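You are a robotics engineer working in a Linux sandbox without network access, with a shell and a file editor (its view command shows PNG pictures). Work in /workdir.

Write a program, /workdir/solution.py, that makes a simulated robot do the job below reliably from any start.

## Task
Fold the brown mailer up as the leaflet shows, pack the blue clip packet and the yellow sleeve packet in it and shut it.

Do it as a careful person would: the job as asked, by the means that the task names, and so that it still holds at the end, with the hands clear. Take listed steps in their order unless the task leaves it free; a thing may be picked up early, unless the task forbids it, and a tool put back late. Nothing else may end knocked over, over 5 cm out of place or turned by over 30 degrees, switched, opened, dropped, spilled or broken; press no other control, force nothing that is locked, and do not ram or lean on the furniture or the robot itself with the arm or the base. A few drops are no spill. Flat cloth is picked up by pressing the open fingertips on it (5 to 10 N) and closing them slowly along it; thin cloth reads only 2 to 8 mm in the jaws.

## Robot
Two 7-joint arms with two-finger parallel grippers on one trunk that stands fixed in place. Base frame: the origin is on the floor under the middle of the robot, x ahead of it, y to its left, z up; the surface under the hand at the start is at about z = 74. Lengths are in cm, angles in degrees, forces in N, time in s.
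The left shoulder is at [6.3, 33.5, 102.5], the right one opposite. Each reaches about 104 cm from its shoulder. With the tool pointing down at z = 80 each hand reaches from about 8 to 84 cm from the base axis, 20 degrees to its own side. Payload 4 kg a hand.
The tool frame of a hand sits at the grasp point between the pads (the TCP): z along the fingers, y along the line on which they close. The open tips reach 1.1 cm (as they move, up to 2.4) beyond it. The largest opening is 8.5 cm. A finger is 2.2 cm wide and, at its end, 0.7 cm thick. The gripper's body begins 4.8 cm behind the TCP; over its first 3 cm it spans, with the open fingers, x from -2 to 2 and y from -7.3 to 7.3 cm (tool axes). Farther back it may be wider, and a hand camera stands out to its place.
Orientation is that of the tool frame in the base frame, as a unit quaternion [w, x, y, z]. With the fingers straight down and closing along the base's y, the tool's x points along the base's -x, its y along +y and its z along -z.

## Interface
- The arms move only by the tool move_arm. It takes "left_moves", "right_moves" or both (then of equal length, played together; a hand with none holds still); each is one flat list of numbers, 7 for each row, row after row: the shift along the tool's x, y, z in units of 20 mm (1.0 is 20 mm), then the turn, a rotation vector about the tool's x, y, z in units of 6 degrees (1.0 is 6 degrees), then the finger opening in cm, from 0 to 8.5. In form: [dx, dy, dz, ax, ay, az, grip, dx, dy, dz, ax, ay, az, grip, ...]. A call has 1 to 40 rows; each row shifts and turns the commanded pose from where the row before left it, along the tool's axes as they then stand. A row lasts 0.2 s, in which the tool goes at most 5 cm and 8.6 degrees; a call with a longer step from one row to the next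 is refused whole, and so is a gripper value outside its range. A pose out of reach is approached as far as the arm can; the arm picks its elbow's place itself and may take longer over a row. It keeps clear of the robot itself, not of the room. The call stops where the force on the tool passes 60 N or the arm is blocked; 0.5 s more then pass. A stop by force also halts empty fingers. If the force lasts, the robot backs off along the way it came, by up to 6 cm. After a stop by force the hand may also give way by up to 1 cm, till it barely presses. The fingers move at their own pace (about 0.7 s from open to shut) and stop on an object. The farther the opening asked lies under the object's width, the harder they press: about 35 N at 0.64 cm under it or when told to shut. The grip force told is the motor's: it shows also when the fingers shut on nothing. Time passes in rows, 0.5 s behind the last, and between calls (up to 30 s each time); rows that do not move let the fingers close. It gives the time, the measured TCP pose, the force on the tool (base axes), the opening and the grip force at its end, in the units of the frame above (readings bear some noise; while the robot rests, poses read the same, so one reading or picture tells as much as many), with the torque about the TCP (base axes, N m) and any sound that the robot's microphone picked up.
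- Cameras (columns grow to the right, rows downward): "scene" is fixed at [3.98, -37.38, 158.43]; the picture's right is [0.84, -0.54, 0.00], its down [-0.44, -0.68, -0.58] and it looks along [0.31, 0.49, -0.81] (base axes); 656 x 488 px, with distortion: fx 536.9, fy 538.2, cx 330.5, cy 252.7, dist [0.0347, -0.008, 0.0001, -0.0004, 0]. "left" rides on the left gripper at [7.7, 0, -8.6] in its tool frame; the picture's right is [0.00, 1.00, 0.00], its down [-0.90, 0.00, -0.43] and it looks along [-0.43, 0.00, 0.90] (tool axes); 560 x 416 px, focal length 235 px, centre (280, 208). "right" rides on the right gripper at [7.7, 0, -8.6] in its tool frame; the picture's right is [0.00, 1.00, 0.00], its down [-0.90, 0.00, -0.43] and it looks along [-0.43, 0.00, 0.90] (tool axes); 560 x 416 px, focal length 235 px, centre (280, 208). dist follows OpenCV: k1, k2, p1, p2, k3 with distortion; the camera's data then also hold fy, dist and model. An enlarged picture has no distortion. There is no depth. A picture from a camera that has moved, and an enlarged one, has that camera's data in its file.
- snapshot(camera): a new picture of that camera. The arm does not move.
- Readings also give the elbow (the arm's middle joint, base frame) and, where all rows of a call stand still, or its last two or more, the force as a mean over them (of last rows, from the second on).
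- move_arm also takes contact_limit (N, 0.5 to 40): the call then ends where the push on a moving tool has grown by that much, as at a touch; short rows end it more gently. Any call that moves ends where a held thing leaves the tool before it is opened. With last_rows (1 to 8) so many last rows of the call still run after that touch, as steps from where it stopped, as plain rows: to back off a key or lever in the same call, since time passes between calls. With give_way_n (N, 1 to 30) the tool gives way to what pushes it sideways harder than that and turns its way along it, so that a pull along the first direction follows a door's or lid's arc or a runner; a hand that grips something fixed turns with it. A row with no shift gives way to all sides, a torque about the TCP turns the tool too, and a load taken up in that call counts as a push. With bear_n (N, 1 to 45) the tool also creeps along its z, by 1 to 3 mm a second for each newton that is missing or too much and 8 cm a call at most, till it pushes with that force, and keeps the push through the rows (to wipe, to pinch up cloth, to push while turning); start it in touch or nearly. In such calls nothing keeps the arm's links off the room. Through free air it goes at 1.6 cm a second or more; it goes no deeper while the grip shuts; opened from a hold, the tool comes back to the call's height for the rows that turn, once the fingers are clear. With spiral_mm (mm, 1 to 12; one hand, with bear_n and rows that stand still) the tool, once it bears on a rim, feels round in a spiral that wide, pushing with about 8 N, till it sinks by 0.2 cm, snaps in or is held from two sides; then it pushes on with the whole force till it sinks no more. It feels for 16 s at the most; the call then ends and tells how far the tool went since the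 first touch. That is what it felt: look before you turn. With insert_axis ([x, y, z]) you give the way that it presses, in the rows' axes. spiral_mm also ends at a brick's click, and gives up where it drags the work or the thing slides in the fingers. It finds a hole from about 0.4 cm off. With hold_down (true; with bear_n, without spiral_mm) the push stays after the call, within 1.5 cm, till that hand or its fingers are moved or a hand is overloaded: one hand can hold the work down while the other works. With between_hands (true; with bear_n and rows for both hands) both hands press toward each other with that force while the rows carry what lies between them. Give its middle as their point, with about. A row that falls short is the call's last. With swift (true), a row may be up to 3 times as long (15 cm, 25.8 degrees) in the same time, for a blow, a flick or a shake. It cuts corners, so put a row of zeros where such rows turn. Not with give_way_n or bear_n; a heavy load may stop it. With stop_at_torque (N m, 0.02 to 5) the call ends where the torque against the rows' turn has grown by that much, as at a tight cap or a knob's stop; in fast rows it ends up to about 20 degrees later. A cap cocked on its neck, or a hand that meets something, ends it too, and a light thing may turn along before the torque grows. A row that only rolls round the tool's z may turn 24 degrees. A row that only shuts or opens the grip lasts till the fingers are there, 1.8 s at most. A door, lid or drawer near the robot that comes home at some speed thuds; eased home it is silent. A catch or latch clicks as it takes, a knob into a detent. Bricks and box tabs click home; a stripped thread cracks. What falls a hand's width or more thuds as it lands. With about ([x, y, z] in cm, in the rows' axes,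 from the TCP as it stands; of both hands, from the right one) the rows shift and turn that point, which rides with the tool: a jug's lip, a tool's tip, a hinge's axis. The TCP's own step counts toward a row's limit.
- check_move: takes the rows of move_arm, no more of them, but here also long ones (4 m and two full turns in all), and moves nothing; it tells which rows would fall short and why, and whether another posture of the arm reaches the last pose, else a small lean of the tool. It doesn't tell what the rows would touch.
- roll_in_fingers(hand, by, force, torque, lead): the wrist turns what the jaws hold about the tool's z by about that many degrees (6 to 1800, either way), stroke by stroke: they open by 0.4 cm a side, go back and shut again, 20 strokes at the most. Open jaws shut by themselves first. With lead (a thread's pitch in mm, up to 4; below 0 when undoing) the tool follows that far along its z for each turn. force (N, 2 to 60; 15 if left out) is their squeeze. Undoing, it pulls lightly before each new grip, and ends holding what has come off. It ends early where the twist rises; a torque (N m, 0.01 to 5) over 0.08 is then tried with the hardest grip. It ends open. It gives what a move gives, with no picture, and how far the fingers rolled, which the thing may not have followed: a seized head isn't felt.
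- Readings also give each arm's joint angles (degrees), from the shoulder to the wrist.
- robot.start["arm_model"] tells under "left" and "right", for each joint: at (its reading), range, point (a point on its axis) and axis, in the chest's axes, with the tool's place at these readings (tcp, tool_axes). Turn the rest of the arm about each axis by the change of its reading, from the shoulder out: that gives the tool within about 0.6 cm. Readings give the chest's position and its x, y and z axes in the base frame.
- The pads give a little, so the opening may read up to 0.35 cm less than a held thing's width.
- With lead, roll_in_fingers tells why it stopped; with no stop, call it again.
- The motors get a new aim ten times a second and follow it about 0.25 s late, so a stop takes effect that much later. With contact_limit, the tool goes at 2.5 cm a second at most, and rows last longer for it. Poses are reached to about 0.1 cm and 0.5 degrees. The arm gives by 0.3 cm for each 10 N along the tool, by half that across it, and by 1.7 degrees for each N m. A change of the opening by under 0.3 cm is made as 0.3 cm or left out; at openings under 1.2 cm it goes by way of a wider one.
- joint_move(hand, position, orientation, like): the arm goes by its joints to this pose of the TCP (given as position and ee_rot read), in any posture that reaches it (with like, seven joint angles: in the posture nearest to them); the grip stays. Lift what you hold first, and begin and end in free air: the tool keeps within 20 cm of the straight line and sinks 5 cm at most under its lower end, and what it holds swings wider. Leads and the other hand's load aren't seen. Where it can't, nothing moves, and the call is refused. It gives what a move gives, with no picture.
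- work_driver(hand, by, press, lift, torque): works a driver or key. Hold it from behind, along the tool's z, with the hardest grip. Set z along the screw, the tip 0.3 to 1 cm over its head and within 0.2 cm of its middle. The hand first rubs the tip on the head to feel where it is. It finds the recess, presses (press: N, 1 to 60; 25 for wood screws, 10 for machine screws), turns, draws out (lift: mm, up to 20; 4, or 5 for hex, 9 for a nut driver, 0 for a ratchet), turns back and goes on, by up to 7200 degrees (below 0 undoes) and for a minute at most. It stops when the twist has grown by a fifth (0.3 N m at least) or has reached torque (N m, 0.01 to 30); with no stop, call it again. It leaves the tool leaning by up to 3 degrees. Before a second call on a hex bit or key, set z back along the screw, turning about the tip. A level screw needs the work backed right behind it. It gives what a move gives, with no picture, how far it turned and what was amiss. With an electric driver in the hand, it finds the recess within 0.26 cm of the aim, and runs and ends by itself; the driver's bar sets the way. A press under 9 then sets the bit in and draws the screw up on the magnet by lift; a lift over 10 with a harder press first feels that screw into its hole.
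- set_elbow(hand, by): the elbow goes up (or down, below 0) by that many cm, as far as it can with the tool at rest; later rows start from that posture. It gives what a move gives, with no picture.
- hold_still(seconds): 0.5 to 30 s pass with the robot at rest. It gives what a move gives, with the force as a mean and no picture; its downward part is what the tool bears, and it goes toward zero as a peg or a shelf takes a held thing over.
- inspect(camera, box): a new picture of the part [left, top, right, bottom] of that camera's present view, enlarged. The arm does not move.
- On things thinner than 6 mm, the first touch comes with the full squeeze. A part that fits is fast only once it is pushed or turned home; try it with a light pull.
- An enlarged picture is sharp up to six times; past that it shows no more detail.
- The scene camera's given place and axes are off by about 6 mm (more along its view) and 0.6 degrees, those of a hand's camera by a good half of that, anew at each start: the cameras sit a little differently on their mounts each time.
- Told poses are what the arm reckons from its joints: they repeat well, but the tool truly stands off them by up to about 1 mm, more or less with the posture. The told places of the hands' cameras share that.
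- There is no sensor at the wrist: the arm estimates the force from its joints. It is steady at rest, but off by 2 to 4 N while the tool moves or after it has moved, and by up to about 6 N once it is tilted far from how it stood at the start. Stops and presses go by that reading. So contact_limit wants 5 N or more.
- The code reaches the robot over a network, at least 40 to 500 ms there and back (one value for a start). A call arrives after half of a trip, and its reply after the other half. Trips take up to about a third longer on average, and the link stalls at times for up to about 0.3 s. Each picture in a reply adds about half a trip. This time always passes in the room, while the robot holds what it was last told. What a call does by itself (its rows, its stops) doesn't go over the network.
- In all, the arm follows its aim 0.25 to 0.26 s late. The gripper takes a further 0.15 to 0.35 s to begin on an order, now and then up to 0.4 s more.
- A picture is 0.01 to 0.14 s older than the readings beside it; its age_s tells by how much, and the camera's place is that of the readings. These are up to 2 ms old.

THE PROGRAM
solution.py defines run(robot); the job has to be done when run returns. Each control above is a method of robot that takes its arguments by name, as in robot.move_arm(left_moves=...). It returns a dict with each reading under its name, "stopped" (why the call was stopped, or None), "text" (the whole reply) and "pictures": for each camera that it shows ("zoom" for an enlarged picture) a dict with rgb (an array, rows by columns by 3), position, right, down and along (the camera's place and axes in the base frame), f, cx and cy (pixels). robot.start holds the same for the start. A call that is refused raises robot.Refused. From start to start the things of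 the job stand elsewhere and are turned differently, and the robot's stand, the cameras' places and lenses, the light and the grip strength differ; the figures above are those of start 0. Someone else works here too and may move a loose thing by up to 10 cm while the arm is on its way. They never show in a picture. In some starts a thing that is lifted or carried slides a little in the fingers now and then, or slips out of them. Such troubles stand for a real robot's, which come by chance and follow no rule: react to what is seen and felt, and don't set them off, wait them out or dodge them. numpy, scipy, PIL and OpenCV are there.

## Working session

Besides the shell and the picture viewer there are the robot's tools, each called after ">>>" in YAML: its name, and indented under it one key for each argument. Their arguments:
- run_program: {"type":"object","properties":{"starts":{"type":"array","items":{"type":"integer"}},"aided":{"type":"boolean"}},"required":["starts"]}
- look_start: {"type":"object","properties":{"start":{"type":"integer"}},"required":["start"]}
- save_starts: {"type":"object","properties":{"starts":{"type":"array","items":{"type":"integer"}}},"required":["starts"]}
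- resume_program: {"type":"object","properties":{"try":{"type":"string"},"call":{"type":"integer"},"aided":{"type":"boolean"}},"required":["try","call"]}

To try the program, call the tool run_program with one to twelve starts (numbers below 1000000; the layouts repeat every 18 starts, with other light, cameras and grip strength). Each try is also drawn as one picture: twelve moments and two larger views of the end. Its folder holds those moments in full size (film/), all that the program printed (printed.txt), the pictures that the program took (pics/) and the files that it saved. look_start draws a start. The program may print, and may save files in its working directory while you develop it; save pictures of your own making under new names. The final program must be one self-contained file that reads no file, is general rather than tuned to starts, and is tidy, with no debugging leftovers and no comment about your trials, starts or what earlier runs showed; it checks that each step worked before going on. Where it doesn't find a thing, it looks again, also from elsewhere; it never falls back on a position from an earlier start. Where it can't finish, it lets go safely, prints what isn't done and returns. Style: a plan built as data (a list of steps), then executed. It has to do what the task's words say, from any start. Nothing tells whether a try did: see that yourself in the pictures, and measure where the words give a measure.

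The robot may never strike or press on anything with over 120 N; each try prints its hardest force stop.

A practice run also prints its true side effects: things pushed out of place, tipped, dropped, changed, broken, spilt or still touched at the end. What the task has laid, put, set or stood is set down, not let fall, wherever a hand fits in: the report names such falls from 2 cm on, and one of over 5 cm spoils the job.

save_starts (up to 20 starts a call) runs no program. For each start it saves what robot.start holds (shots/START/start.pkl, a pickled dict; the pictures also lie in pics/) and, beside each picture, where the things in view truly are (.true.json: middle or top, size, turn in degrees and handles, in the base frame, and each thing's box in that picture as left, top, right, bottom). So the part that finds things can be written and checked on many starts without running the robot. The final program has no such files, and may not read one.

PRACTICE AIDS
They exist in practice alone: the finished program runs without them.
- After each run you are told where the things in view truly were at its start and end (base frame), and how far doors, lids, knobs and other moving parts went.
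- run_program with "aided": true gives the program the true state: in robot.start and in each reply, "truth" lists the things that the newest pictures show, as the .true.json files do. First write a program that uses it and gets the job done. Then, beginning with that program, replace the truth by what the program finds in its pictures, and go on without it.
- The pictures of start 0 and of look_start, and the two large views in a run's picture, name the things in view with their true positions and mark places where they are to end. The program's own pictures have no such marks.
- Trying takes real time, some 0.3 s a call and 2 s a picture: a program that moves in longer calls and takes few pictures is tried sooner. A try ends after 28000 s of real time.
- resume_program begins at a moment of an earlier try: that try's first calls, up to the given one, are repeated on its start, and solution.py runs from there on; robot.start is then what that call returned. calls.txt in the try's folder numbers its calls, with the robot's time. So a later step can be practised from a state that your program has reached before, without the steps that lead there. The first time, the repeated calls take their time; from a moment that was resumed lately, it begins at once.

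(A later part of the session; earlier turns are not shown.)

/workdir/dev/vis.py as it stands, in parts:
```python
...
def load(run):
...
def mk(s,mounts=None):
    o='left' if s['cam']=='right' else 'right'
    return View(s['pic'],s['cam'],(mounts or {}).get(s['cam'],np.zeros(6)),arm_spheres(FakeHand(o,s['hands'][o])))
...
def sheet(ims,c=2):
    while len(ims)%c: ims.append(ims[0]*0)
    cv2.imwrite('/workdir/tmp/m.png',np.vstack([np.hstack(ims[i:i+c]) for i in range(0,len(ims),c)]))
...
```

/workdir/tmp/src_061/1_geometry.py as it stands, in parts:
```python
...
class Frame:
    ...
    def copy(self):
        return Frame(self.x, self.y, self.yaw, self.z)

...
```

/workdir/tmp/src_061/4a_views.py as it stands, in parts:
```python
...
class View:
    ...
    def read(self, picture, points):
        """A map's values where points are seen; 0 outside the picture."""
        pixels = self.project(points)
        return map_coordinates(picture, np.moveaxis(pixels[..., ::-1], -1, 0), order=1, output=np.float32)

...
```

```bash
cd /workdir; cat src/7_steps.py
```

```text
# ---------------------------------------------------------------------------------------------------
# The steps

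def find_blank(job):
    job.find_mailer()
    job.look({})
    job.site.include(job.mailer)
    job.achieved.add('blank')


def find_board(job):
    def packets_in(view):
        places = {colour: packet_in(view, colour, job.support)[0] for colour in PACKETS}
        return {colour: place for colour, place in places.items() if place}

    for view in job.survey(packets_in(job.eyes.view('scene')).values()):
        seen = packets_in(view)
        job.packets.update(seen)
        for packet in seen.values():
            job.site.board = job.site.board or board_in(view, packet, job.mailer)
        if job.site.board and len(job.packets) == len(PACKETS):
            job.achieved.add('board')
            break
    job.rest(job.right)


def slide_blank(job, room):
    """Drags the flat blank by two fingertips. They slip a little, so the hand goes and turns farther."""
    hand, mailer = job.right, job.mailer
    job.site.include(mailer)
    route = job.site.route(room, mailer, job.site.best_place(room, mailer))
    pose = Pose((0, -17.8, CARD), aim(Z, Y), 6.8)
    hand.go(pose.raised(7))
    job.confirm(job.left)
    hand.go(pose.raised(0.3))
    hand.press(-Z, 12, 2)
    job.confirm(job.left)
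    held, lag = hand.pose, np.clip(0.7 * (route[-1].yaw - mailer.yaw), -30, 30)
    path = [frame.pose_to_base(Pose(held.tip, rot(Z, lag * (i + 1) / len(route)) @ pose.axes, pose.grip))
            for i, frame in enumerate(route)]
    hand.go(*path, path[-1].moved(*0.8 * unit(path[-1].tip - path[-2].tip)), frame=BASE, step=1.2, turn=4, bear_n=12)
    mailer.put_at(route[-1])
    hand.go(hand.pose.raised(8))
    job.rest(hand, job.left)


def calibrate(job):
    """Shows each camera the flat blank from several sides, which tells how it sits on its hand."""
    views = []
    for hand, tour in ((job.left, [((7, 14, 32), Y)]), (job.left, [((9, 4, 33), -Y)]),
                       (job.right, [((3, -6, 32), Y), ((8, -14, 32), X), ((3, -10, 32), Y)])):
        try:
            for eye, to_camera in tour:
                hand.go(viewpoint(np.array(eye, float), (7, 0, 0), to_camera), wait=1)
                views.append(job.eyes.view_of_mailer(hand.name))
        except Mishap as mishap:
            print(f'A view is left out: {mishap}')
        job.rest(hand)
    if job.eyes.calibrate(views + [job.eyes.view_of_mailer(side) for side in SIDES]):
        job.achieved.add('cameras')


def raise_front(job):
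    """A crease springs back by nearly half, so the wall is folded almost flat onto the base.

    The lid has no edge to be lifted by. With the back wall pinned, the front edge therefore first takes the
    base up, which leaves the lid standing off the table once the base is flat again.
    """
    hand, holder, mailer = job.right, job.left, job.mailer
    tilt = next((t for t in (45, 40, 35, 30)
                 if not strain('right', mailer.to_base([-8.5, 0, 2.6] + 33.4 * lean(180, t)))), 28)

    def behind(angle):
        axes = aim(lean(180, min(tilt, np.interp(angle, (90, 150), (42, 28)))), -X)
        return touching(*outside('front', {'front': angle}, -10, 0), axes).opened(6)

    def under_base(angle):
        point = 5.16 * X + 14.2 * slope(180 - angle)
        return touching(point, slope(270 - angle), aim(lean(180, tilt), -X)).opened(6)

    def get_behind():
        hand.go(aside)
        if mailer.angles['front'] < 40:
            pry(hand, np.array([-11.05, 0, 0]), -X, -1, aim(Z, -X), 6, 1.1, 1.3, (2.6, 2.6), tilt=tilt)
        else:
            hand.go(behind(35).raised(10), behind(35))

    aside = Pose((-13, -16, 16), aim(lean(-120, 15), -X), 6)
    on_base = (2.9, 0, aim(lean(0, 5), X), 33)
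    if mailer.angles['back'] < 25:
        pin(job, holder, 8.3, 0, aim(lean(0, 14), X), 30)
        get_behind()
        hand.go(*map(under_base, range(15, 95, 11)), step=2, wait=3)
        hand.go(*map(under_base, range(80, 10, -15)), behind(35), step=2.5)
        holder.go(holder.pose.raised(4.5))
        holder.settle()
        bear_on(holder, *on_base, height=4.5)
    else:
        pin(job, holder, *on_base)
        get_behind()
    hand.go(*map(behind, (60, 75, 90, 105, 120, 135, 145, 155)), step=1.5)
    hand.press(slope(-70), 26, 14)
    hand.go(*map(behind, (150, 140, 120, 100, 80, 70)), behind(70).moved(-4, 0, 8), step=1.5)
    hand.settle()
    hand.go(aside)
    job.rest(hand)
    unpin(job, holder)


def raise_back(job):
    """Gets under the lid from the side, walks down to the back wall and folds that almost flat."""
    hand, mailer = job.left, job.mailer
    low, middle, high = aim([0.41, 0.8, 0.45], slope(140)), aim([0.45, 0.65, 0.62], Z), aim([0.42, 0.35, 0.83], X)

    def behind(back, lid, u, v):
        axes = (blend(low, middle, np.clip((back - 60) / 20, 0, 1)) if back < 80
                else blend(middle, high, min(1, (back - 80) / 25)))
        return touching(*outside('lid' if u > 11.06 else 'back', {'back': back, 'lid': lid}, u, v), axes)

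    pin(job, job.right, -2.3, 0, aim(lean(180, 14), -X), 35, swerve=1.2)
    under = behind(min(50, mailer.angles['back'] - 12), min(0, mailer.angles['lid'] + 10), 15.5, 5.8)
    hand.go(under.moved(2, 11, 12), under.moved(2, 11, 1), under)
    hand.go(behind(60, 6, 15.5, 5.8), behind(80, 5, 15, 5.2), behind(95, 0, 14.5, 4.2), behind(105, -3, 12.5, 3.2),
            step=2)
    hand.go(*[behind(angle, 0, 9.4, v) for angle, v in ((110, 3), (120, 2), (135, 1), (150, 1))], step=1.5)
    hand.press(slope(-110), 34, 28)
    last = behind(110, 0, 9.4, 1)
    hand.go(behind(140, 0, 9.4, 1), behind(120, 0, 9.4, 1), last.moved(4, 0, 5), last.moved(8, 5, 13),
            last.moved(8, 17, 14), step=1.5)
    hand.settle()
    job.rest(hand)
    unpin(job, job.right, swerve=1.2)


def move_mailer(job, room):
    """Slides the mailer along by its front wall."""
    hand, mailer = job.right, job.mailer
    route = job.site.route(room, mailer, job.site.best_place(room, mailer))
    pose = Pose((-5.16 - 3.5 * cos(mailer.angles['front']), -3, 2.6), aim(Z, Y), 4.5)
    hand.go(pose.raised(9))
    job.confirm(job.left)
    hand.go(pose, pose.opened(0), wait=2)
    job.confirm(job.left)
    hand.go(*[frame.pose_to_base(pose.opened(0)) for frame in route], frame=BASE, step=1.5, turn=3, wait=1)
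    mailer.put_at(route[-1])
    hand.go(pose, pose, pose, pose.raised(9))
    job.rest(hand, job.left)


EAR_IN = 80


def fold_ear(job, hand, end):
    """Folds the ear at the front (-1) or back (+1) flat against its wall."""
    side = hand.sign

    def axes_at(angle):
        return aim(lean(side * (90 + end * np.interp(angle, (0, 90, 165), (-5, 0, 15))), 58), Z)

    def behind(angle):
        along = np.array([-end * sin(angle), side * cos(angle), 0])
        normal = np.array([end * cos(angle), side * sin(angle), 0])
        return touching(np.array([end * 5.16, side * 8.48, 1.6]) + 3.6 * along + normal * CARD / 2, normal,
                        axes_at(angle))

    beside = Pose((end * 11, side * 10.6, 1.7), axes_at(0))
    hand.go(beside.moved(0, side * 7, 6), beside.moved(0, side * 5, 1.5), beside)
    hand.go(*map(behind, (*range(0, 172, 15), 172)), step=1.2, wait=2)
    job.link.call('hold_still', seconds=5)
    hand.go(*map(behind, (150, 130, 110, 90, 75)), behind(75).moved(0, side * 6, 5), step=1.5)


def pin_side(job, hand):
    pin(job, hand, 0, hand.sign * 15.5, aim(Z, hand.sign * X), 30)


def fold_ears(job, side):
    hand = job.hands[side]
    pin_side(job, job.other(hand))
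    hand.go(Pose((0, hand.sign * 20, 12), aim(lean(hand.sign * 90, 58), Z)))
    for end, wall in ((1, 'back'), (-1, 'front')):
        if job.mailer.angles[f'{side} {wall} ear'] < EAR_IN:
            fold_ear(job, hand, end)
    job.rest(hand)
    unpin(job, job.other(hand))


def right_walls(job):
    """Pushes a wall that leans outward against its stop, so that it springs back to the top of its range."""
    hand = job.left
    pin(job, job.right, -0.5, 0, aim(lean(180, 4), -X), 26)
    hand.go(Pose((0, 20, 12), aim(lean(90, 58), Z)))
    for end in (-1, 1):
        axes = aim(lean(90 - end * 5, 64), Z)

        def behind(angle, v):
            return touching(np.array([end * (5.3 + 3.2 * cos(angle)), v, 3.2]), end * X, axes)

        hand.go(behind(45, 17).raised(6), behind(45, 11).raised(0.5), behind(45, 6.8))
        hand.go(behind(97, 6.8), step=0.5, wait=2)
        hand.go(behind(50, 6.8), behind(50, 11).raised(0.5), behind(50, 17).raised(7), step=2)
    job.rest(hand)
    unpin(job, job.right)


def roll_side(job, side):
    """Raises an outer wall, rolls the inner wall over the ears and presses its tab into the slot."""
    hand = job.hands[side]
    holder, sign = job.other(hand), hand.sign

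    def on_inner(outer, top, both, depth):
        angles = {f'{side} outer': outer, f'{side} top': top, f'{side} inner': both - top}
        return outside(f'{side} inner', angles, 0, sign * (15.41 + depth))

    def astride(tilt):
        return rot(Y, -8 if sign > 0 else 0) @ aim(lean(sign * 90, tilt), sign * X)

    def over(top, both, depth, tilt, grip=None):
        """One finger is on the inner wall; the other one keeps the outer wall upright."""
        point, normal = on_inner(90, top, both, depth)
        return touching(point, normal, astride(tilt), grip or (9.0 - sign * point[1]) / cos(tilt), finger=1)

    pin(job, holder, 0, -sign * 4.5, aim(lean(-sign * 90, 10), lean(90 - 20 * (sign > 0), 90)), 35, grip=0)
    outer, top, inner = job.mailer.side_angles(side)
    if top + inner > 55:
        pushing = [touching(*outside(f'{side} outer', {f'{side} outer': angle}, 0, sign * 13.3), astride(45), OPEN,
                            finger=-1) for angle in (max(30, outer - 12), 60, 75, 90)]
        hand.go(pushing[0].backed(9), pushing[0])
        hand.go(*pushing[1:], over(55, 90, 3.9, 20, 5.2), step=1)
    else:
        lifting = aim(lean(sign * 90, 45), Y)
        path = [touching(*on_inner(angle, 8, 15, 3.9), lifting).opened(5 if angle < 60 else 0)
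                for angle in (25, 40, 55, 70, 85)]
        hand.go(Pose((0, sign * 23, 12), aim(Z, Y), 5))
        if outer + top + inner < 35:
            pry(hand, np.array([0, sign * 21.12, 0]), sign * Y, sign, aim(Z, Y), 5, 1.1, 1.4, (2.4, 2.6), tilt=40)
        else:
            hand.go(path[0].backed(8), path[0].moved(0, sign * 2, -1))
        hand.go(*path, touching(*on_inner(90, 10, 20, 3.9), astride(45)), step=2)
        hand.go(over(24, 40, 3.9, 38, 2.5), over(40, 65, 3.9, 28, 5.2), over(55, 90, 3.9, 20, 5.2), step=1.5)
    for stage in ((65, 110, 3.7, 16), (80, 118, 2.2, 16), (94, 122, 1.0, 16), (92, 140, 1.8, 12),
                  (90, 148, 3.3, 5), (90, 152, 5, 0), (88, 162, 5, 0), (78, 170, 5, 0), (70, 178, 5, 0)):
        hand.go(over(*stage), step=0.5, wait=1)
    squeeze = hand.pose
    hand.go(squeeze.opened(0.6), wait=3)
    hand.go(squeeze.opened(1.3), wait=3)
    hand.go(squeeze.opened(3), wait=3)
    on_top = Pose((0, sign * 8.4, 6.5), astride(0))
    hand.go(squeeze.opened(3).raised(7), on_top.raised(2), wait=2)
    hand.settle()
    hand.go(on_top)
    hand.press(-Z, 30, 5)
    hand.go(hand.pose.raised(5), hand.pose.moved(0, sign * 10, 9))
    hand.settle()
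    job.rest(hand)
    unpin(job, holder)


def grasp_right_wall(job):
    pose = Pose((-1.55, -8.5, 2.8), aim(lean(180, 10), -X), 4.5)
    job.right.go(pose.backed(9.5))
    job.confirm(job.left)
    job.right.go(pose)
    job.right.go(pose.opened(0), wait=2)
    job.confirm(job.left)


def release_right_wall(job):
    pose = job.right.pose.opened(4.5)
    job.right.go(pose, pose, pose, pose.backed(9))
    job.rest(job.right)


def pin_left_wall(job):
    """Bears on the top of the left wall, which keeps the hand clear of the lid."""
    pose = placing(-X * FINGER_WIDTH / 2, np.array([0, 8.45, 6.35]), aim(lean(90, 16), Y), 7)
    job.left.go(pose.moved(0, 2, 7), pose.raised(1.5), wait=1)
    job.left.settle()
    job.confirm(job.right)
    job.left.go(pose.raised(0.2))
    job.left.press(-Z, 35, 2, hold_down=True)
    job.confirm(job.right)


def fold_wing(job, side):
    """One finger sweeps the wing round; both then squeeze it against the lid."""
    hand, mailer = job.hands[side], job.mailer
    sign = hand.sign
    if side == 'left':
        grasp_right_wall(job)
    else:
        pin_left_wall(job)
    hinge, rest = mailer.lid_hinge, mailer.lid_slope

    def jaws(swing, out, front, rear):
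        """`front` and `rear` are how far the fingers stand before the lid, which has swung along."""
        lid = rest + swing
        grip = max(0, front - FINGER_END - rear)
        tip = hinge + 3.6 * slope(lid) + (front - FINGER_END - grip / 2) * slope(lid + 90) + sign * (7.7 + out) * Y
        return Pose(tip, aim(sign * Y * cos(16) + slope(lid) * sin(16), slope(lid)), grip)

    behind = jaws(0, 3, -1.3, 0)
    hand.go(Pose((6, sign * 22, 15), aim(lean(sign * 90, 60), slope(rest))), behind.backed(6), behind, wait=1)
    hand.settle()
    hand.go(*[jaws(swing, 3.3 * cos(wing) + 0.4 * sin(wing), 3.3 * sin(wing) - 0.14, -1.8 - swing * 0.06)
              for wing, swing in ((0, 0), (15, 8), (30, 14), (45, 18), (60, 18), (75, 14))],
            jaws(8, 0.3, 3.4, -2.2), jaws(0, -1.4, 3.4, -1.5), jaws(0, -3.1, 3.2, -1), jaws(0, -3.2, 1.5, -0.15),
            step=0.6, turn=3, wait=2)
    job.link.call('hold_still', seconds=6)
    hand.go(jaws(0, -3.1, 3.2, -1), jaws(0, -1.4, 4.2, -1.5), jaws(0, 0.3, 4.4, -1.5), jaws(0, 2.8, 4.4, -1.5),
            jaws(0, 9, 4.4, -1.5).raised(3), step=1)
    job.rest(hand)
    if side == 'left':
        release_right_wall(job)
    else:
        unpin(job, job.left)


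def fold_flap(job):
    """Pinches the flap from the side and rolls the wrist."""
    hand, mailer = job.right, job.mailer
    pin_left_wall(job)
    hinge, lid, now = mailer.lid_hinge, mailer.lid_slope, mailer.angles['flap']

    def on_flap(angle, out, grip):
        along = slope(lid + angle)
        return Pose(hinge + 9.96 * slope(lid) + 3 * along - out * Y, aim(along * sin(14) - Y * cos(14), along), grip)

    hand.go(Pose((6, -22, 20), aim(lean(-90, 60), slope(lid)), 4), on_flap(now, 15, 4), on_flap(now, 4.2, 4), wait=1)
    hand.settle()
    hand.go(on_flap(now, 4.2, 0), wait=2)
    hand.go(*[on_flap(angle, 4.2, 0) for angle in (30, 60, 85, 106) if angle > now], wait=2)
    hand.go(on_flap(85, 4.2, 0), on_flap(62, 4.2, 0))
    hand.go(*[on_flap(62, 4.2, 3.5)] * 3, on_flap(62, 16, 3.5))
    job.rest(hand)
    unpin(job, job.left)


def seek_packet(job, colour):
    for view in job.survey([job.packets[colour]]):
        packet, _ = packet_in(view, colour, job.support)
        if packet:
            return packet
    raise Mishap(f'the {colour} packet is nowhere to be seen')


def grasp_packet(job, colour, tilt):
    """Takes a packet across its width, once a look from just above has shown that it still lies there."""
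    hand, size = job.right, PACKETS[colour]
    grasp = Pose((0, 0, 0.35 + sin(tilt)), aim(lean(0, tilt), X), size.width + 2.6)
    for _ in range(5):
        before = job.packets[colour]
        before.yaw = 150 + wrapped(before.yaw - 150, 180)
        hand.go(grasp.raised(7), frame=before, wait=1)
        hand.settle()
        packet, sure = packet_in(job.eyes.view('right'), colour, job.support)
        packet = job.packets[colour] = packet or seek_packet(job, colour)
        packet.yaw = before.yaw + wrapped(packet.yaw - before.yaw, 180)
        if sure and packet.distance(before) < 1.5 and abs(packet.yaw - before.yaw) < 8:
            break
    else:
        raise Mishap(f'the {colour} packet cannot be made out')
    if hand.go(grasp.raised(3), grasp.raised(0.3), frame=packet, step=2, contact_limit=10):
        raise Mishap(f'something is in the way of the {colour} packet')
    held = grasp.opened(size.width - 0.6)
    hand.go(grasp, held, frame=packet, wait=4)
    if abs(hand.reading('grip_width') - size.width) > 0.5:
        raise Mishap(f'the {colour} packet is not in the fingers')
    return packet.pose_to_base(held)


def set_down(hand, pose):
    """Lowers a held packet to where it should meet its support, and lets go if it does meet it there."""
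    hand.go(pose.raised(0.9), step=1.5, contact_limit=10, carrying=True)
    if hand.pose.tip[2] > pose.tip[2] + 1.5:
        raise Mishap('the packet met something on its way down')
    hand.go(pose.raised(-0.7), step=0.4, contact_limit=6, carrying=True)
    loose = hand.pose.opened(hand.reading('grip_width') + 1.4)
    hand.go(loose, wait=3)
    hand.go(loose.backed(3), loose.backed(9))


def carry_in(job, colour, tilt):
    """Carries a held packet low to the tray and brings it in from the front, clear of the wings and the lid."""
    hand, mailer = job.right, job.mailer
    grip, above = hand.target.grip, 0.35 + sin(tilt)

    def at(u, v, height):
        return Pose((u, v, height + above), aim(lean(180, tilt), -X), grip)

    hand.go(hand.pose.raised(2.6), step=1.5, carrying=True)
    hand.go(at(-4.5, -15, 4), at(-4.5, -14, 7.6), step=2.5, carrying=True)
    job.confirm(job.left)
    hand.go(at(-4.5, -3, 7.6), at(0, 0, 7.6), step=2.5, carrying=True)
    slide = slide_of(job.eyes.view('right'), colour, hand.measured().tip - above * Z, mailer.axes)
    if slide is None or np.any(abs(slide) > [1.6, 1.5, 15]):
        raise Mishap(f'the {colour} packet has shifted in the fingers')
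    u = 0.15 - slide[0]
    hand.go(at(u, 0, 7.6), carrying=True)
    set_down(hand, at(u, 0, job.support(mailer.origin) - TABLE))


def pack(job, colour):
    hand, mailer = job.right, job.mailer
    tilt = np.clip((mailer.lid_slope - 58) / 3, 0, 9)
    job.achieved.discard(colour)
    taken = grasp_packet(job, colour, tilt)
    try:
        carry_in(job, colour, tilt)
    except Slip:
        job.packets[colour] = Frame(*hand.target.tip[:2], job.packets[colour].yaw)
        raise
    except Mishap:
        taken = mailer.pose_from_base(taken)
        hand.go(hand.pose.raised(8.5 - hand.pose.tip[2]), taken.raised(7), step=2.5, carrying=True)
        set_down(hand, taken)
        raise
    job.packets[colour] = Frame(mailer.x, mailer.y, mailer.yaw, job.support(mailer.origin))
    job.achieved.add(colour)
    job.rest(hand)


def shut(job):
    """Swings the lid over by its flap, tucks the flap in behind the front wall and presses the lid home."""
    hand, mailer = job.right, job.mailer
    pin_left_wall(job)
    hinge = mailer.lid_hinge - 0.5 * Y

    def axes_at(angle, aside):
        return aim(slope(angle) * cos(aside) - Y * sin(aside), Y)

    def on_flap(lid, flap):
        normal = slope(lid + flap - 90)
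        return hinge + 9.96 * slope(lid) + 3.25 * slope(lid + flap) + normal * CARD / 2, normal

    def pushing(lid, flap, aside):
        return touching(*on_flap(lid, flap), axes_at(100, aside), 4.6, finger=-1)

    def spanning(lid, flap, tool):
        """One fingertip bends the flap while the other one rests on the lid."""
        point, normal = on_flap(lid, flap)[0], slope(lid - 90)
        grip = (0.2 - (point - hinge) @ normal) / (slope(tool - 90) @ normal)
        return placing(-Y * grip / 2, point, axes_at(tool, 3), grip)

    def on_lid(lid, along, tool, grip):
        return placing(Y * grip / 2, hinge + along * slope(lid) + 0.2 * slope(lid - 90), axes_at(tool, 3), grip)

    lid, flap = mailer.lid_slope, mailer.angles['flap']
    behind = pushing(lid, flap, 20).moved(*1.5 * on_flap(lid, flap)[1])
    hand.go(Pose((5, -12, 26), behind.axes, behind.grip), behind.raised(5), behind, wait=1)
    hand.settle()
    hand.go(*[pushing(*stage) for stage in ((60, 62, 20), (80, 70, 18), (100, 72, 15), (118, 74, 10), (130, 82, 5))
              if stage[0] > lid], step=1, turn=5)
    for stage in ((133, 100, 101), (133, 121, 104), (142, 120, 108), (150, 117, 112), (157, 112, 113)):
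        hand.go(spanning(*stage), step=0.7, turn=4)
    for stage in ((158, 5.8, 108, 6), (163, 6.2, 97, 8), (172, 6.5, 90, OPEN), (184, 6.5, 86, OPEN)):
        hand.go(on_lid(*stage), step=1, turn=5)
    job.link.call('hold_still', seconds=10)
    hand.go(hand.pose.raised(1), step=0.5)
    hand.go(hand.pose.raised(7), hand.pose.moved(0, -14, 11))
    job.rest(hand)
    unpin(job, job.left)
```

```bash
cd /workdir; cat dev/overlay.py; cat dev/vis.py; cat build.py; for s in 54 56; do echo "== $s"; grep -v "^ *[0-9]* \(move\|snap\)" runs/061_start$s/log.txt | cut -c1-200 | head -70; done
```

```text
# ===== development overlay =====
import pickle, base64, json
np.set_printoptions(precision=2, suppress=True, linewidth=170)
TN={'front':'front wall','back':'back wall','lid':'lid','flap':'tuck flap'}
for _s in SIDES:
    for _a,_b in (('front ear','front ear'),('back ear','back ear'),('wing','lid wing'),('outer','outer wall'),('top','wall top'),('inner','inner wall')): TN[f'{_s} {_a}']=f'{_s} {_b}'
def _ab(n): return n[:2].upper() if ' ' not in n else ''.join(w[0] for w in n.split())
def _f(v,n=1): return '('+','.join(f'{x:.{n}f}' for x in v)+')'
class DEV: recent={}; q=0; n=0; T={}; seen={}; log=None; job=None; step=''; shots=[]; k=0
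def _truth(r):
    t=r.get('truth') if hasattr(r,'get') else None
    if t:
        DEV.seen={x['name']:x for x in (t['things'] if isinstance(t,dict) else t)}; DEV.T.update(DEV.seen); DEV.recent.update(DEV.seen)
def _angles(T): return {c:T['brown mailer '+n]['now'] for c,n in TN.items() if 'brown mailer '+n in T}
def _astr(a): return ' '.join(f'{_ab(c)}={v:.0f}' for c,v in a.items() if abs(v)>=1.5)
def _frame(T,angles):
    A=[];B=[]; F=folded(angles)
    for c in CREASES:
        n='brown mailer '+TN[c]
        if n in T and (c in('front','back') or 'outer' in c or (c in ('lid','flap') and abs(angles['back'])<2) or (c[-3:] in('top','ner') and abs(angles[c.split()[0]+' outer'])<2)):
            R,t=F[PANELS[c].parent]; A.append((R@[*PANELS[c].hinge,.14]+t)[:2]); B.append(T[n]['pivot'][:2])
    m=T.get('brown mailer')
    if m: A.append([0,0]); B.append(m['centre'][:2])
    if not A: return None
    A=np.array(A,float);B=np.array(B,float); a=A-A.mean(0); b=B-B.mean(0)
    ys=[np.degrees(np.arctan2(T[n]['axis'][1]*s,T[n]['axis'][0]*s)) for n,s in(('brown mailer left outer wall',1),('brown mailer right outer wall',-1)) if n in T]
    ys+=[np.degrees(np.arctan2(-T[n]['axis'][0]*s,T[n]['axis'][1]*s)) for n,s in(('brown mailer front wall',1),('brown mailer back wall',-1)) if n in T]
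    w=(a*a).sum(); y0=np.mean(ys) if ys else wrapped(m['yaw']+90,180) if m else 0
    yaw=np.degrees(np.arctan2((a[:,0]*b[:,1]-a[:,1]*b[:,0]).sum()+100*sin(y0),(a*b).sum()+100*cos(y0)))
    o=B.mean(0)-rot(Z,yaw)[:2,:2]@A.mean(0); return Frame(o[0],o[1],yaw)
_PIV={'wing':15.88,'front ear':-8.15,'back ear':8.15}
def _complete(T,belief):
    "true pose and angles; creases that are not listed are inferred from the pivots of what hangs on them"
    from scipy.optimize import least_squares
    A=dict(belief); A.update(_angles(T)); known=set(_angles(T)); f=_frame(T,A)
    if f is None: return None,A,known
    anc=set()
    for c in known:
        while PANELS[c].parent!='base': c=PANELS[c].parent; anc.add(c)
    free=[c for c in anc-known if c in('front','back','lid') or 'outer' in c]
    def res(x):
        B=dict(A); B.update(zip(free,x[3:])); F=folded(B); fr=Frame(*x[:3]); r=[]
        for c in known:
            R,t=F[PANELS[c].parent]; h=np.array([*PANELS[c].hinge,.14]); h[0]=_PIV.get(c.split(' ',1)[-1],h[0]); e=T['brown mailer '+TN[c]]
            r+=list(fr.to_base(R@h+t)-e['pivot'])+list(5*(fr.axes@R@PANELS[c].axis-e['axis']))
        if 'brown mailer' in T: r+=list(x[:2]-T['brown mailer']['centre'][:2])
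        return np.r_[r,(x[3:]-[A[c] for c in free])*1e-4]
    r=least_squares(res,[f.x,f.y,f.yaw]+[A[c] for c in free]); A.update(zip(free,r.x[3:])); return Frame(*r.x[:3]),A,known|set(free)
_call=Link.call
def _logged(self,control,**k):
    DEV.n+=1; r=_call(self,control,**k); _truth(r); job=DEV.job; m=job.mailer
    o=f"{DEV.n} {control[:4]} t{self.readings['time']:.0f}"
    for h in job.hands.values():
        if h.name+'_moves' in k or k.get('hand')==h.name:
            p=m.pose_from_base(h.measured()); o+=f" {h.name[0]}{len(k.get(h.name+'_moves',[]))//7} {_f(p.tip,2)} F{_f(m.axes.T@h.reading('force'),0)} w{h.reading('grip_width'):.1f}/{h.reading('grip_force'):.0f} q{_f(h.reading('joint angles')[3::2]+h.reading('joint angles')[6:],0)} s{h.elbow_swing:.0f}"
    if control=='move_arm' and DEV.seen:
        t=DEV.seen.get('brown mailer')
        if t: o+=f" M{_f(m.from_base(np.array(t['centre']))[:2])}y{wrapped(t['yaw']+90-m.yaw,180):.0f}"+(f"t{t['tilt']}" if t['tilt'] else '')
        o+=' '+_astr(_angles(DEV.seen))
        if 'pack' in DEV.step: o+=''.join(f" {n[0]}{_f(m.from_base(np.array(t['centre'])))}y{wrapped(t['yaw']-m.yaw,180):.0f}t{t['tilt']}" for n,t in DEV.seen.items() if 'packet' in n)
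    odd=[l for l in r.get('text','').split('\n') if l and not l.startswith(('time','left_','right_','chest','left joints','right joints','stops so far'))]
    if control not in('snapshot','inspect'): o+=(' STOP '+r['stopped'][:110] if r.get('stopped') else ' NOTE '+' / '.join(odd)[:200] if odd else '')
    DEV.log.write(o+'\n'); DEV.log.flush()
    for name,pic in (r.get('pictures') or {}).items():
        DEV.shots.append(dict(n=DEV.n,cam=k.get('camera'),pic={a:b for a,b in pic.items() if a!='rgb'},truth=DEV.seen,step=DEV.step,
            hands={s:(lambda p:(p.tip,p.axes,p.grip))(h.measured()) for s,h in job.hands.items()},belief=(m.x,m.y,m.yaw,dict(m.angles))))
        cv2.imwrite(f'shot_{DEV.n:03d}.png',pic['rgb'][...,::-1])
    return r
Link.call=_logged
import time as _time
def _note(t): DEV.log and (DEV.log.write(t+'\n'),DEV.log.flush())
def _wrap_eyes(name):
    old=getattr(Eyes,name)
    def new(s,*a):
        if DEV.log is None: return old(s,*a)
        DEV.recent={}; t=_time.process_time(); b=s.mailer.copy(); ok=old(s,*a); m=s.mailer; T=DEV.recent or DEV.seen
        o=f"{name} {ok} {_time.process_time()-t:.1f}s d{_f([*b.from_base(m.origin)[:2],m.yaw-b.yaw])}"; bad=not ok
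        if name=='calibrate': o+=' '+' '.join(_f(v,2) for v in s.mounts.values())
        if name in('track','check') : o+=f" q{DEV.q:.2f}"
        f,A,known=_complete(T,m.angles) if T else (None,0,0)
        if f:
            e=[*f.from_base(m.origin)[:2],m.yaw-f.yaw]; d={c:m.angles[c]-A[c] for c in known if abs(m.angles[c]-A[c])>(12 if c[-3:] in('ear','top','ner') else 3.5)}
            o+=f" err{_f(e,2)} {_astr(d)}"; bad|=name!='search' and (max(abs(e[0]),abs(e[1]))>(.35 if 'cameras' in DEV.job.achieved else 1) or bool(d))
        _note(('! ' if bad else '~ ')+f'@{DEV.n} '+o); return ok
    setattr(Eyes,name,new)
for _n in('search','check','track','calibrate'): _wrap_eyes(_n)
_agree=agreement
def agreement(v,m): r=_agree(v,m); DEV.q=r[1]; return r
_pin_=packet_in; _slide=slide_of
def packet_in(v,c,s):
    p,ok=_pin_(v,c,s); t=DEV.seen.get('blue clip packet' if c=='blue' else 'yellow sleeve packet')
    _note(f"~ {c} {p and _f([p.x,p.y,p.yaw,p.z])} {ok}"+(f" true {t['centre']} {t['yaw']} t{t['tilt']}" if t else '')); return p,ok
def slide_of(v,c,p,a):
    r=_slide(v,c,p,a); t=DEV.seen.get('blue clip packet' if c=='blue' else 'yellow sleeve packet')
    _note(f"{'!' if r is None or (abs(r)>[.4,.4,5]).any() else '~'} slide {c} {r}"+(f" true {(np.array(t['centre'])-p-[0,0,.85])@a} t{t['tilt']}" if t else '')); return r
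_print=print
def print(*a,**k): _print(*a,**k); _note('! '+' '.join(map(str,a)))
def _state(job,i):
    m=job.mailer; fr=lambda f:f and (f.x,f.y,f.yaw,f.z)
    return dict(i=i,n=DEV.n,m=(m.x,m.y,m.yaw,dict(m.angles)),site=(job.site.near,job.site.far,fr(job.site.board)),packets={c:fr(p) for c,p in job.packets.items()},ach=set(job.achieved),
        grips={s:h.target.grip for s,h in job.hands.items()},T=DEV.T,eyes={k:v for k,v in vars(job.eyes).items() if k in('mounts','tints')})
def _restore(job,s):
    m=job.mailer; m.x,m.y,m.yaw,m.angles=s['m']; job.site.near,job.site.far,b=s['site']; job.site.board=b and Frame(*b)
    job.packets={c:Frame(*p) for c,p in s['packets'].items()}; job.achieved=s['ach']; DEV.T=s['T']; DEV.n=s['n']; vars(job.eyes).update(s['eyes'])
    return s['i']
_carry=carry_out; _plan=build_plan; _Job=Job
def Job(robot):
    DEV.log=open('log.txt','w'); job=DEV.job=_Job(robot); DEV.i=0
    if CONFIG.get('state'): DEV.i=_restore(job,pickle.loads(base64.b64decode(CONFIG['state'])))
    _truth(robot.start); return job
def build_plan(): return _plan()[DEV.i:CONFIG.get('until')]
DEV.depth=0
def carry_out(job,step):
    top=DEV.depth==0; DEV.depth+=1
    if top: pickle.dump(_state(job,DEV.i),open(f'state_{DEV.i:02d}.pkl','wb')); DEV.log.write(f'## {DEV.i} {step.name} @{DEV.n}\n')
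    n0=DEV.n; tries=[0]
    def act(j):
        tries[0]+=1; DEV.step=step.name; DEV.log.write(f'# try {tries[0]} {step.name} at {_f([j.mailer.x,j.mailer.y,j.mailer.yaw])} {_astr(j.mailer.angles)}\n'); step.act(j)
    try: ok=_carry(job,step._replace(act=act,tries=min(step.tries,CONFIG.get('tries',9))))
    finally: pickle.dump(DEV.shots,open('shots.pkl','wb')); DEV.depth-=1
    m=job.mailer; DEV.log.write(f"= {DEV.i if top else '+'} {step.name} @{n0} x{tries[0]} {'ok' if ok else 'FAILED'} t{job.link.readings['time']:.0f} {_f([m.x,m.y,m.yaw])} {_astr(m.angles)}\n"); DEV.log.flush()
    if top:
        DEV.i+=1
        if ok: pickle.dump(_state(job,DEV.i),open(f'state_{DEV.i:02d}.pkl','wb'))
    return ok
import sys,glob,pickle,cv2,numpy as np,importlib.util,subprocess
src=''.join(open(f).read() for f in sorted(glob.glob('/workdir/src/*.py')))+'\nCONFIG={}\n'+open('/workdir/dev/overlay.py').read()
exec(compile(src,'sol','exec'))
def load(run):
    d=glob.glob(f'/workdir/runs/{run}')[0]; S=pickle.load(open(d+'/shots.pkl','rb'))
    for i,s in enumerate(S):
        s['pic']['rgb']=cv2.imread(f"{d}/shot_{s['n']:03d}.png")[...,::-1].copy(); s['dir']=d
    # true state: merge the truths of neighbouring shots
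    for i,s in enumerate(S):
        T=dict(s['truth'])
        for o in S[max(0,i-1):i+2]:
            if abs(o['n']-s['n'])==1: T={**o['truth'],**T}
        f,A,known=_complete(T,s['belief'][3]); s['true']=(f,A,known)
    return S
def proj(pic,P):
    d=np.asarray(P)-pic['position']; z=d@pic['along']
    return np.stack([pic['cx']+pic['f']*(d@pic['right'])/z,pic['cy']+pic['f']*(d@pic['down'])/z],-1)
class FakeHand:
    def __init__(s,name,p): s.name=name; s.p=Pose(*p)
    def measured(s): return s.p
    def reading(s,w): return (s.p.wrist+SHOULDERS[s.name])/2+[0,10*SIDES[s.name],18]
def mk(s,mounts=None):
    o='left' if s['cam']=='right' else 'right'
    return View(s['pic'],s['cam'],(mounts or {}).get(s['cam'],np.zeros(6)),arm_spheres(FakeHand(o,s['hands'][o])))
def true(s):
    f,A,_=s['true']; return Mailer(f.x,f.y,f.yaw,A)
def draw(s,v,m,box=(60,0,460,300),k=2.4):
    im=s['pic']['rgb'][...,::-1].copy(); im[v.clear==0]=im[v.clear==0]*.5+np.array([90,0,0])
    im=cv2.resize(im[box[1]:box[3],box[0]:box[2]],None,fx=k,fy=k,interpolation=cv2.INTER_CUBIC)
    e=Shape(m).edges(v)
    for p,o in zip(v.project(e.points),e.outline):
        q=((p-box[:2]+.5)*k-.5)*8; cv2.circle(im,(int(q[0]),int(q[1])),9,(0,0,255) if o else (255,255,0),-1,cv2.LINE_AA,3)
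    cv2.putText(im,str(s['n']),(5,20),0,.7,(0,255,255),2); return im
def sheet(ims,c=2):
    while len(ims)%c: ims.append(ims[0]*0)
    cv2.imwrite('/workdir/tmp/m.png',np.vstack([np.hstack(ims[i:i+c]) for i in range(0,len(ims),c)]))
def calib(S):
    C=[s for s in S if s['step']=='adjust the cameras']; V=[mk(s) for s in C]; mounts={k:np.zeros(6) for k in SIDES}
    m=refine(V,true(C[0]),{},mounts,(12,8,5,3,3,2,2,2)); return m,mounts,C,V
def groups(S):
    G=[]
    for s in S:
        if G and G[-1][-1]['n']==s['n']-1 and len(G[-1])==1: G[-1].append(s)
        else: G.append([s])
    return G
def err(m,T):
    return np.r_[T.from_base(m.origin)[:2],m.yaw-T.yaw]
#!/usr/bin/env python3
# build.py final | [truth] [until=N] [tries=N] [from=RUN:STEP]
import sys,glob,base64,pickle,py_compile
src=''.join(open(f).read() for f in sorted(glob.glob('/workdir/src/*.py')))
if sys.argv[1:]!=['final']:
    C={}; extra=''
    for a in sys.argv[1:]:
        k,_,v=a.partition('=')
        if k=='from':
            r,i=v.split(':'); r,_,st=r.partition('/'); d=glob.glob(f'/workdir/runs/{int(r):03d}_'+(f'start{st}' if st else '*'))[0]; raw=open(f'{d}/state_{int(i):02d}.pkl','rb').read()
            C['state']=base64.b64encode(raw).decode(); print('resume',d.split('/')[-1],'call',pickle.loads(raw)['n'])
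        elif k=='exp': extra=open(v).read()
        else: C[k]=int(v) if v else True
    src+=f'\nCONFIG={C!r}\n'+open('/workdir/dev/overlay.py').read()+extra
open('/workdir/solution.py','w').write(src); py_compile.compile('/workdir/solution.py',doraise=True)
== 54
## 0 find the blank @0
# try 1 find the blank at (0.0,0.0,0.0) 
~ @1 search True 1.1s d(28.5,18.9,11.4)
2 join t6 l0 (-2.21,16.36,25.56) F(-1,-1,-1) w8.5/0 q(133,81,66) s0
3 join t9 r0 (2.28,-17.29,26.87) F(0,-2,-0) w8.5/0 q(112,36,139) s42
5 join t12 l0 (-2.18,16.34,25.62) F(-1,-1,-1) w8.5/0 q(133,81,66) s0
~ @8 track True 2.0s d(1.6,0.6,0.4) q0.83
~ @10 track True 0.2s d(-0.0,0.0,0.0) q0.83
= 0 find the blank @0 x1 ok t13 (30.0,19.8,11.8) FR=20 BA=3 lfe=-6 lbe=6 lw=-2 lo=4 li=-5 rfe=-7 rbe=2 ro=6 ri=-10
## 1 find the packets @10
# try 1 find the packets at (30.0,19.8,11.8) FR=20 BA=3 lfe=-6 lbe=6 lw=-2 lo=4 li=-5 rfe=-7 rbe=2 ro=6 ri=-10
~ blue (32.5,-23.7,140.4,75.4) True
~ yellow (38.2,-16.8,140.3,75.4) True
~ blue (33.3,-23.6,138.8,75.4) True
~ yellow (39.2,-16.7,139.5,75.4) True
~ @16 track True 5.1s d(0.0,-0.0,0.0) q0.83
= 1 find the packets @10 x1 ok t24 (30.0,19.8,11.8) FR=20 BA=3 LI=-2 FL=2 lfe=-9 lbe=5 lw=-2 lo=5 li=-6 rfe=-5 rbe=2 ro=8 ri=-14
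## 2 make room for the front wall @16
# try 1 make room for the front wall at (30.0,19.8,11.8) FR=20 BA=3 LI=-2 FL=2 lfe=-9 lbe=5 lw=-2 lo=5 li=-6 rfe=-5 rbe=2 ro=8 ri=-14
~ @18 check True 0.1s d(-0.5,0.1,-1.6) q0.94
~ @21 check True 0.1s d(0.0,-0.0,-0.0) q0.94
27 join t50 l0 (1.00,16.45,25.60) F(-0,1,-1) w8.5/0 q(131,78,61) s-0
~ @29 track True 0.1s d(-1.7,-0.0,1.5) q0.84
# try 2 make room for the front wall at (31.0,19.2,27.5) FR=18 BA=2 LI=-2 FL=2 lfe=-9 lbe=2 lw=-2 lo=5 li=-8 rfe=-8 rbe=2 ro=6 ri=-12
~ @31 check True 0.1s d(-0.5,0.2,-1.3) q0.96
~ @34 check True 0.1s d(0.0,-0.0,-0.0) q0.96
40 join t69 l0 (0.97,16.45,25.59) F(0,0,1) w8.5/0 q(131,78,61) s-1
~ @42 track True 0.1s d(0.1,-0.0,2.8) q0.86
= 2 make room for the front wall @16 x2 ok t69 (32.6,20.0,28.8) FR=16 BA=2 LI=-2 FL=2 lfe=-8 lbe=2 lw=-2 lo=6 li=-9 rfe=-8 rbe=2 ro=5 ri=-9
## 3 adjust the cameras @42
# try 1 adjust the cameras at (32.6,20.0,28.8) FR=16 BA=2 LI=-2 FL=2 lfe=-8 lbe=2 lw=-2 lo=6 li=-9 rfe=-8 rbe=2 ro=5 ri=-9
46 join t79 l0 (1.75,16.34,25.62) F(1,-1,-1) w8.5/0 q(131,78,60) s0
50 join t87 l0 (1.80,16.36,25.57) F(2,-0,-0) w8.5/0 q(132,77,61) s0
! @59 calibrate False 0.1s d(0.0,0.0,0.0) (0.00,0.00,0.00,0.00,0.00,0.00) (0.00,0.00,0.00,0.00,0.00,0.00)
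~ @61 track True 0.2s d(0.0,0.0,-0.0) q0.85
# try 2 adjust the cameras at (32.6,20.0,28.7) FR=17 BA=2 LI=-2 FL=2 lfe=-7 lbe=2 lw=-2 lo=6 li=-11 rfe=-9 rbe=2 ro=5 ri=-9
65 join t113 l0 (1.81,16.36,25.59) F(1,-2,-0) w8.5/0 q(131,78,61) s-1
69 join t121 l0 (1.71,16.37,25.65) F(1,-1,-2) w8.5/0 q(131,78,61) s-0
! @78 calibrate False 0.1s d(0.0,0.0,0.0) (0.00,0.00,0.00,0.00,0.00,0.00) (0.00,0.00,0.00,0.00,0.00,0.00)
~ @80 track True 0.1s d(0.0,-0.0,-0.0) q0.86
# try 3 adjust the cameras at (32.6,20.0,28.7) FR=17 BA=2 LI=-2 FL=2 lfe=-7 lbe=2 lw=-2 lo=7 li=-12 rfe=-9 rbe=2 ro=4 ri=-8
84 join t147 l0 (1.72,16.37,25.61) F(1,-0,0) w8.5/0 q(131,78,61) s-0
88 join t155 l0 (1.78,16.36,25.55) F(0,1,-0) w8.5/0 q(131,78,60) s-0
! @97 calibrate False 0.1s d(0.0,0.0,0.0) (0.00,0.00,0.00,0.00,0.00,0.00) (0.00,0.00,0.00,0.00,0.00,0.00)
~ @99 track True 0.1s d(0.0,0.0,0.1) q0.85
= 3 adjust the cameras @42 x3 FAILED t170 (32.6,20.1,28.7) FR=17 BA=2 LI=-2 FL=2 lfe=-7 lbe=2 lw=-2 lo=8 li=-13 rfe=-9 rbe=2 ro=4 ri=-8
102 join t176 l0 (1.75,16.41,25.67) F(0,-2,1) w8.5/0 q(131,78,60) s-0
! Not done: adjust the cameras; raise the front wall; raise the back wall; fold the left ears in; fold the right ears in; roll the right side in; roll the left side in; fold the left wing; fold the fl
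== 56
## 0 find the blank @0
# try 1 find the blank at (0.0,0.0,0.0) 
~ @1 search True 1.2s d(39.3,17.7,-26.6)
2 join t10 l0 (-8.05,14.36,25.57) F(-1,0,0) w8.5/0 q(110,63,9) s48
3 join t13 r0 (8.45,-15.26,26.84) F(1,1,0) w8.5/0 q(113,30,130) s35
~ @7 track True 0.2s d(-0.9,0.6,-1.2) q0.82
~ @9 track True 0.2s d(-0.0,-0.0,0.0) q0.82
= 0 find the blank @0 x1 ok t14 (38.8,18.7,-27.8) 
## 1 find the packets @9
# try 1 find the packets at (38.8,18.7,-27.8) 
~ blue None False
~ yellow None False
~ blue (49.5,-25.5,153.7,75.4) True
~ yellow (53.5,-17.4,-24.7,75.4) True
~ @15 track True 0.1s d(-0.0,-0.0,-0.0) q0.82
= 1 find the packets @9 x1 ok t20 (38.7,18.7,-27.8) 
## 2 make room for the front wall @15
# try 1 make room for the front wall at (38.7,18.7,-27.8) 
~ @17 check True 0.1s d(0.5,-0.6,1.1) q0.99
~ @20 check True 0.1s d(0.0,-0.0,0.1) q0.99
~ @27 track True 5.5s d(0.3,0.4,-9.5) q0.84
# try 2 make room for the front wall at (37.5,14.4,-3.5) FR=4 LI=2 FL=-6 lfe=10 lbe=10 lw=10 lo=-15 li=30 rbe=4 ro=5 ri=-8
~ @29 check True 0.1s d(0.5,-0.3,0.7) q0.94
~ @32 check True 0.1s d(0.0,0.0,0.1) q0.93
~ @39 track True 0.1s d(-0.3,0.1,-2.2) q0.88
= 2 make room for the front wall @15 x2 ok t59 (37.0,14.0,3.8) LI=2 FL=-6 lfe=10 lbe=17 lw=11 lo=-14 li=39 ro=5 ri=-8
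## 3 adjust the cameras @39
# try 1 adjust the cameras at (37.0,14.0,3.8) LI=2 FL=-6 lfe=10 lbe=17 lw=11 lo=-14 li=39 ro=5 ri=-8
43 join t71 l0 (-2.16,16.36,25.61) F(-1,1,-0) w8.5/0 q(124,53,6) s44
! @55 calibrate False 0.2s d(0.0,0.0,0.0) (0.00,0.00,0.00,0.00,0.00,0.00) (0.00,0.00,0.00,0.00,0.00,0.00)
~ @57 track True 0.2s d(-0.0,0.0,0.1) q0.88
# try 2 adjust the cameras at (37.0,14.1,3.9) LI=2 FL=-6 lfe=9 lbe=18 lw=12 lo=-15 li=40 ro=4 ri=-8
! @72 calibrate False 0.2s d(0.0,0.0,0.0) (0.00,0.00,0.00,0.00,0.00,0.00) (0.00,0.00,0.00,0.00,0.00,0.00)
~ @74 track True 0.2s d(0.0,0.0,-0.0) q0.88
# try 3 adjust the cameras at (37.0,14.1,3.8) LI=2 FL=-5 lfe=9 lbe=19 lw=13 lo=-15 li=41 ro=5 ri=-7
! @89 calibrate False 0.2s d(0.0,0.0,0.0) (0.00,0.00,0.00,0.00,0.00,0.00) (0.00,0.00,0.00,0.00,0.00,0.00)
~ @91 track True 0.2s d(0.0,-0.0,0.0) q0.88
= 3 adjust the cameras @39 x3 FAILED t144 (37.0,14.1,3.9) LI=2 FL=-5 lfe=7 lbe=18 lw=13 lo=-15 li=40 ro=4 ri=-7
! Not done: adjust the cameras; raise the front wall; raise the back wall; fold the left ears in; fold the right ears in; roll the right side in; roll the left side in; fold the left wing; fold the fl
```

```bash
cd /workdir; cat >> dev/vis.py <<'E'
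def loadu(run):
    d=glob.glob(f'/workdir/runs/{run}')[0]; S=pickle.load(open(d+'/shots.pkl','rb'))
    for s in S: s['pic']['rgb']=cv2.imread(f"{d}/shot_{s['n']:03d}.png")[...,::-1].copy(); s['dir']=d
    return {s['n']:s for s in S}
def state(run,i): return pickle.load(open(glob.glob(f'/workdir/runs/{run}')[0]+f'/state_{i:02d}.pkl','rb'))
E
cat > tmp/d1.py <<'E'
exec(open('dev/vis.py').read())
ims=[]
for run,ns in (('061_start54',(7,8)),('061_start56',(6,7))):
    S=loadu(run)
    for n in ns:
        s=S[n]; v=mk(s); a=s['pic']['rgb'][...,::-1]; b=cv2.cvtColor((v.brown*255).astype(np.uint8),cv2.COLOR_GRAY2BGR)
        ims+= [a,b]
sheet(ims,4)
E
OMP_NUM_THREADS=1 python3 tmp/d1.py
```

```text
(no output)
```

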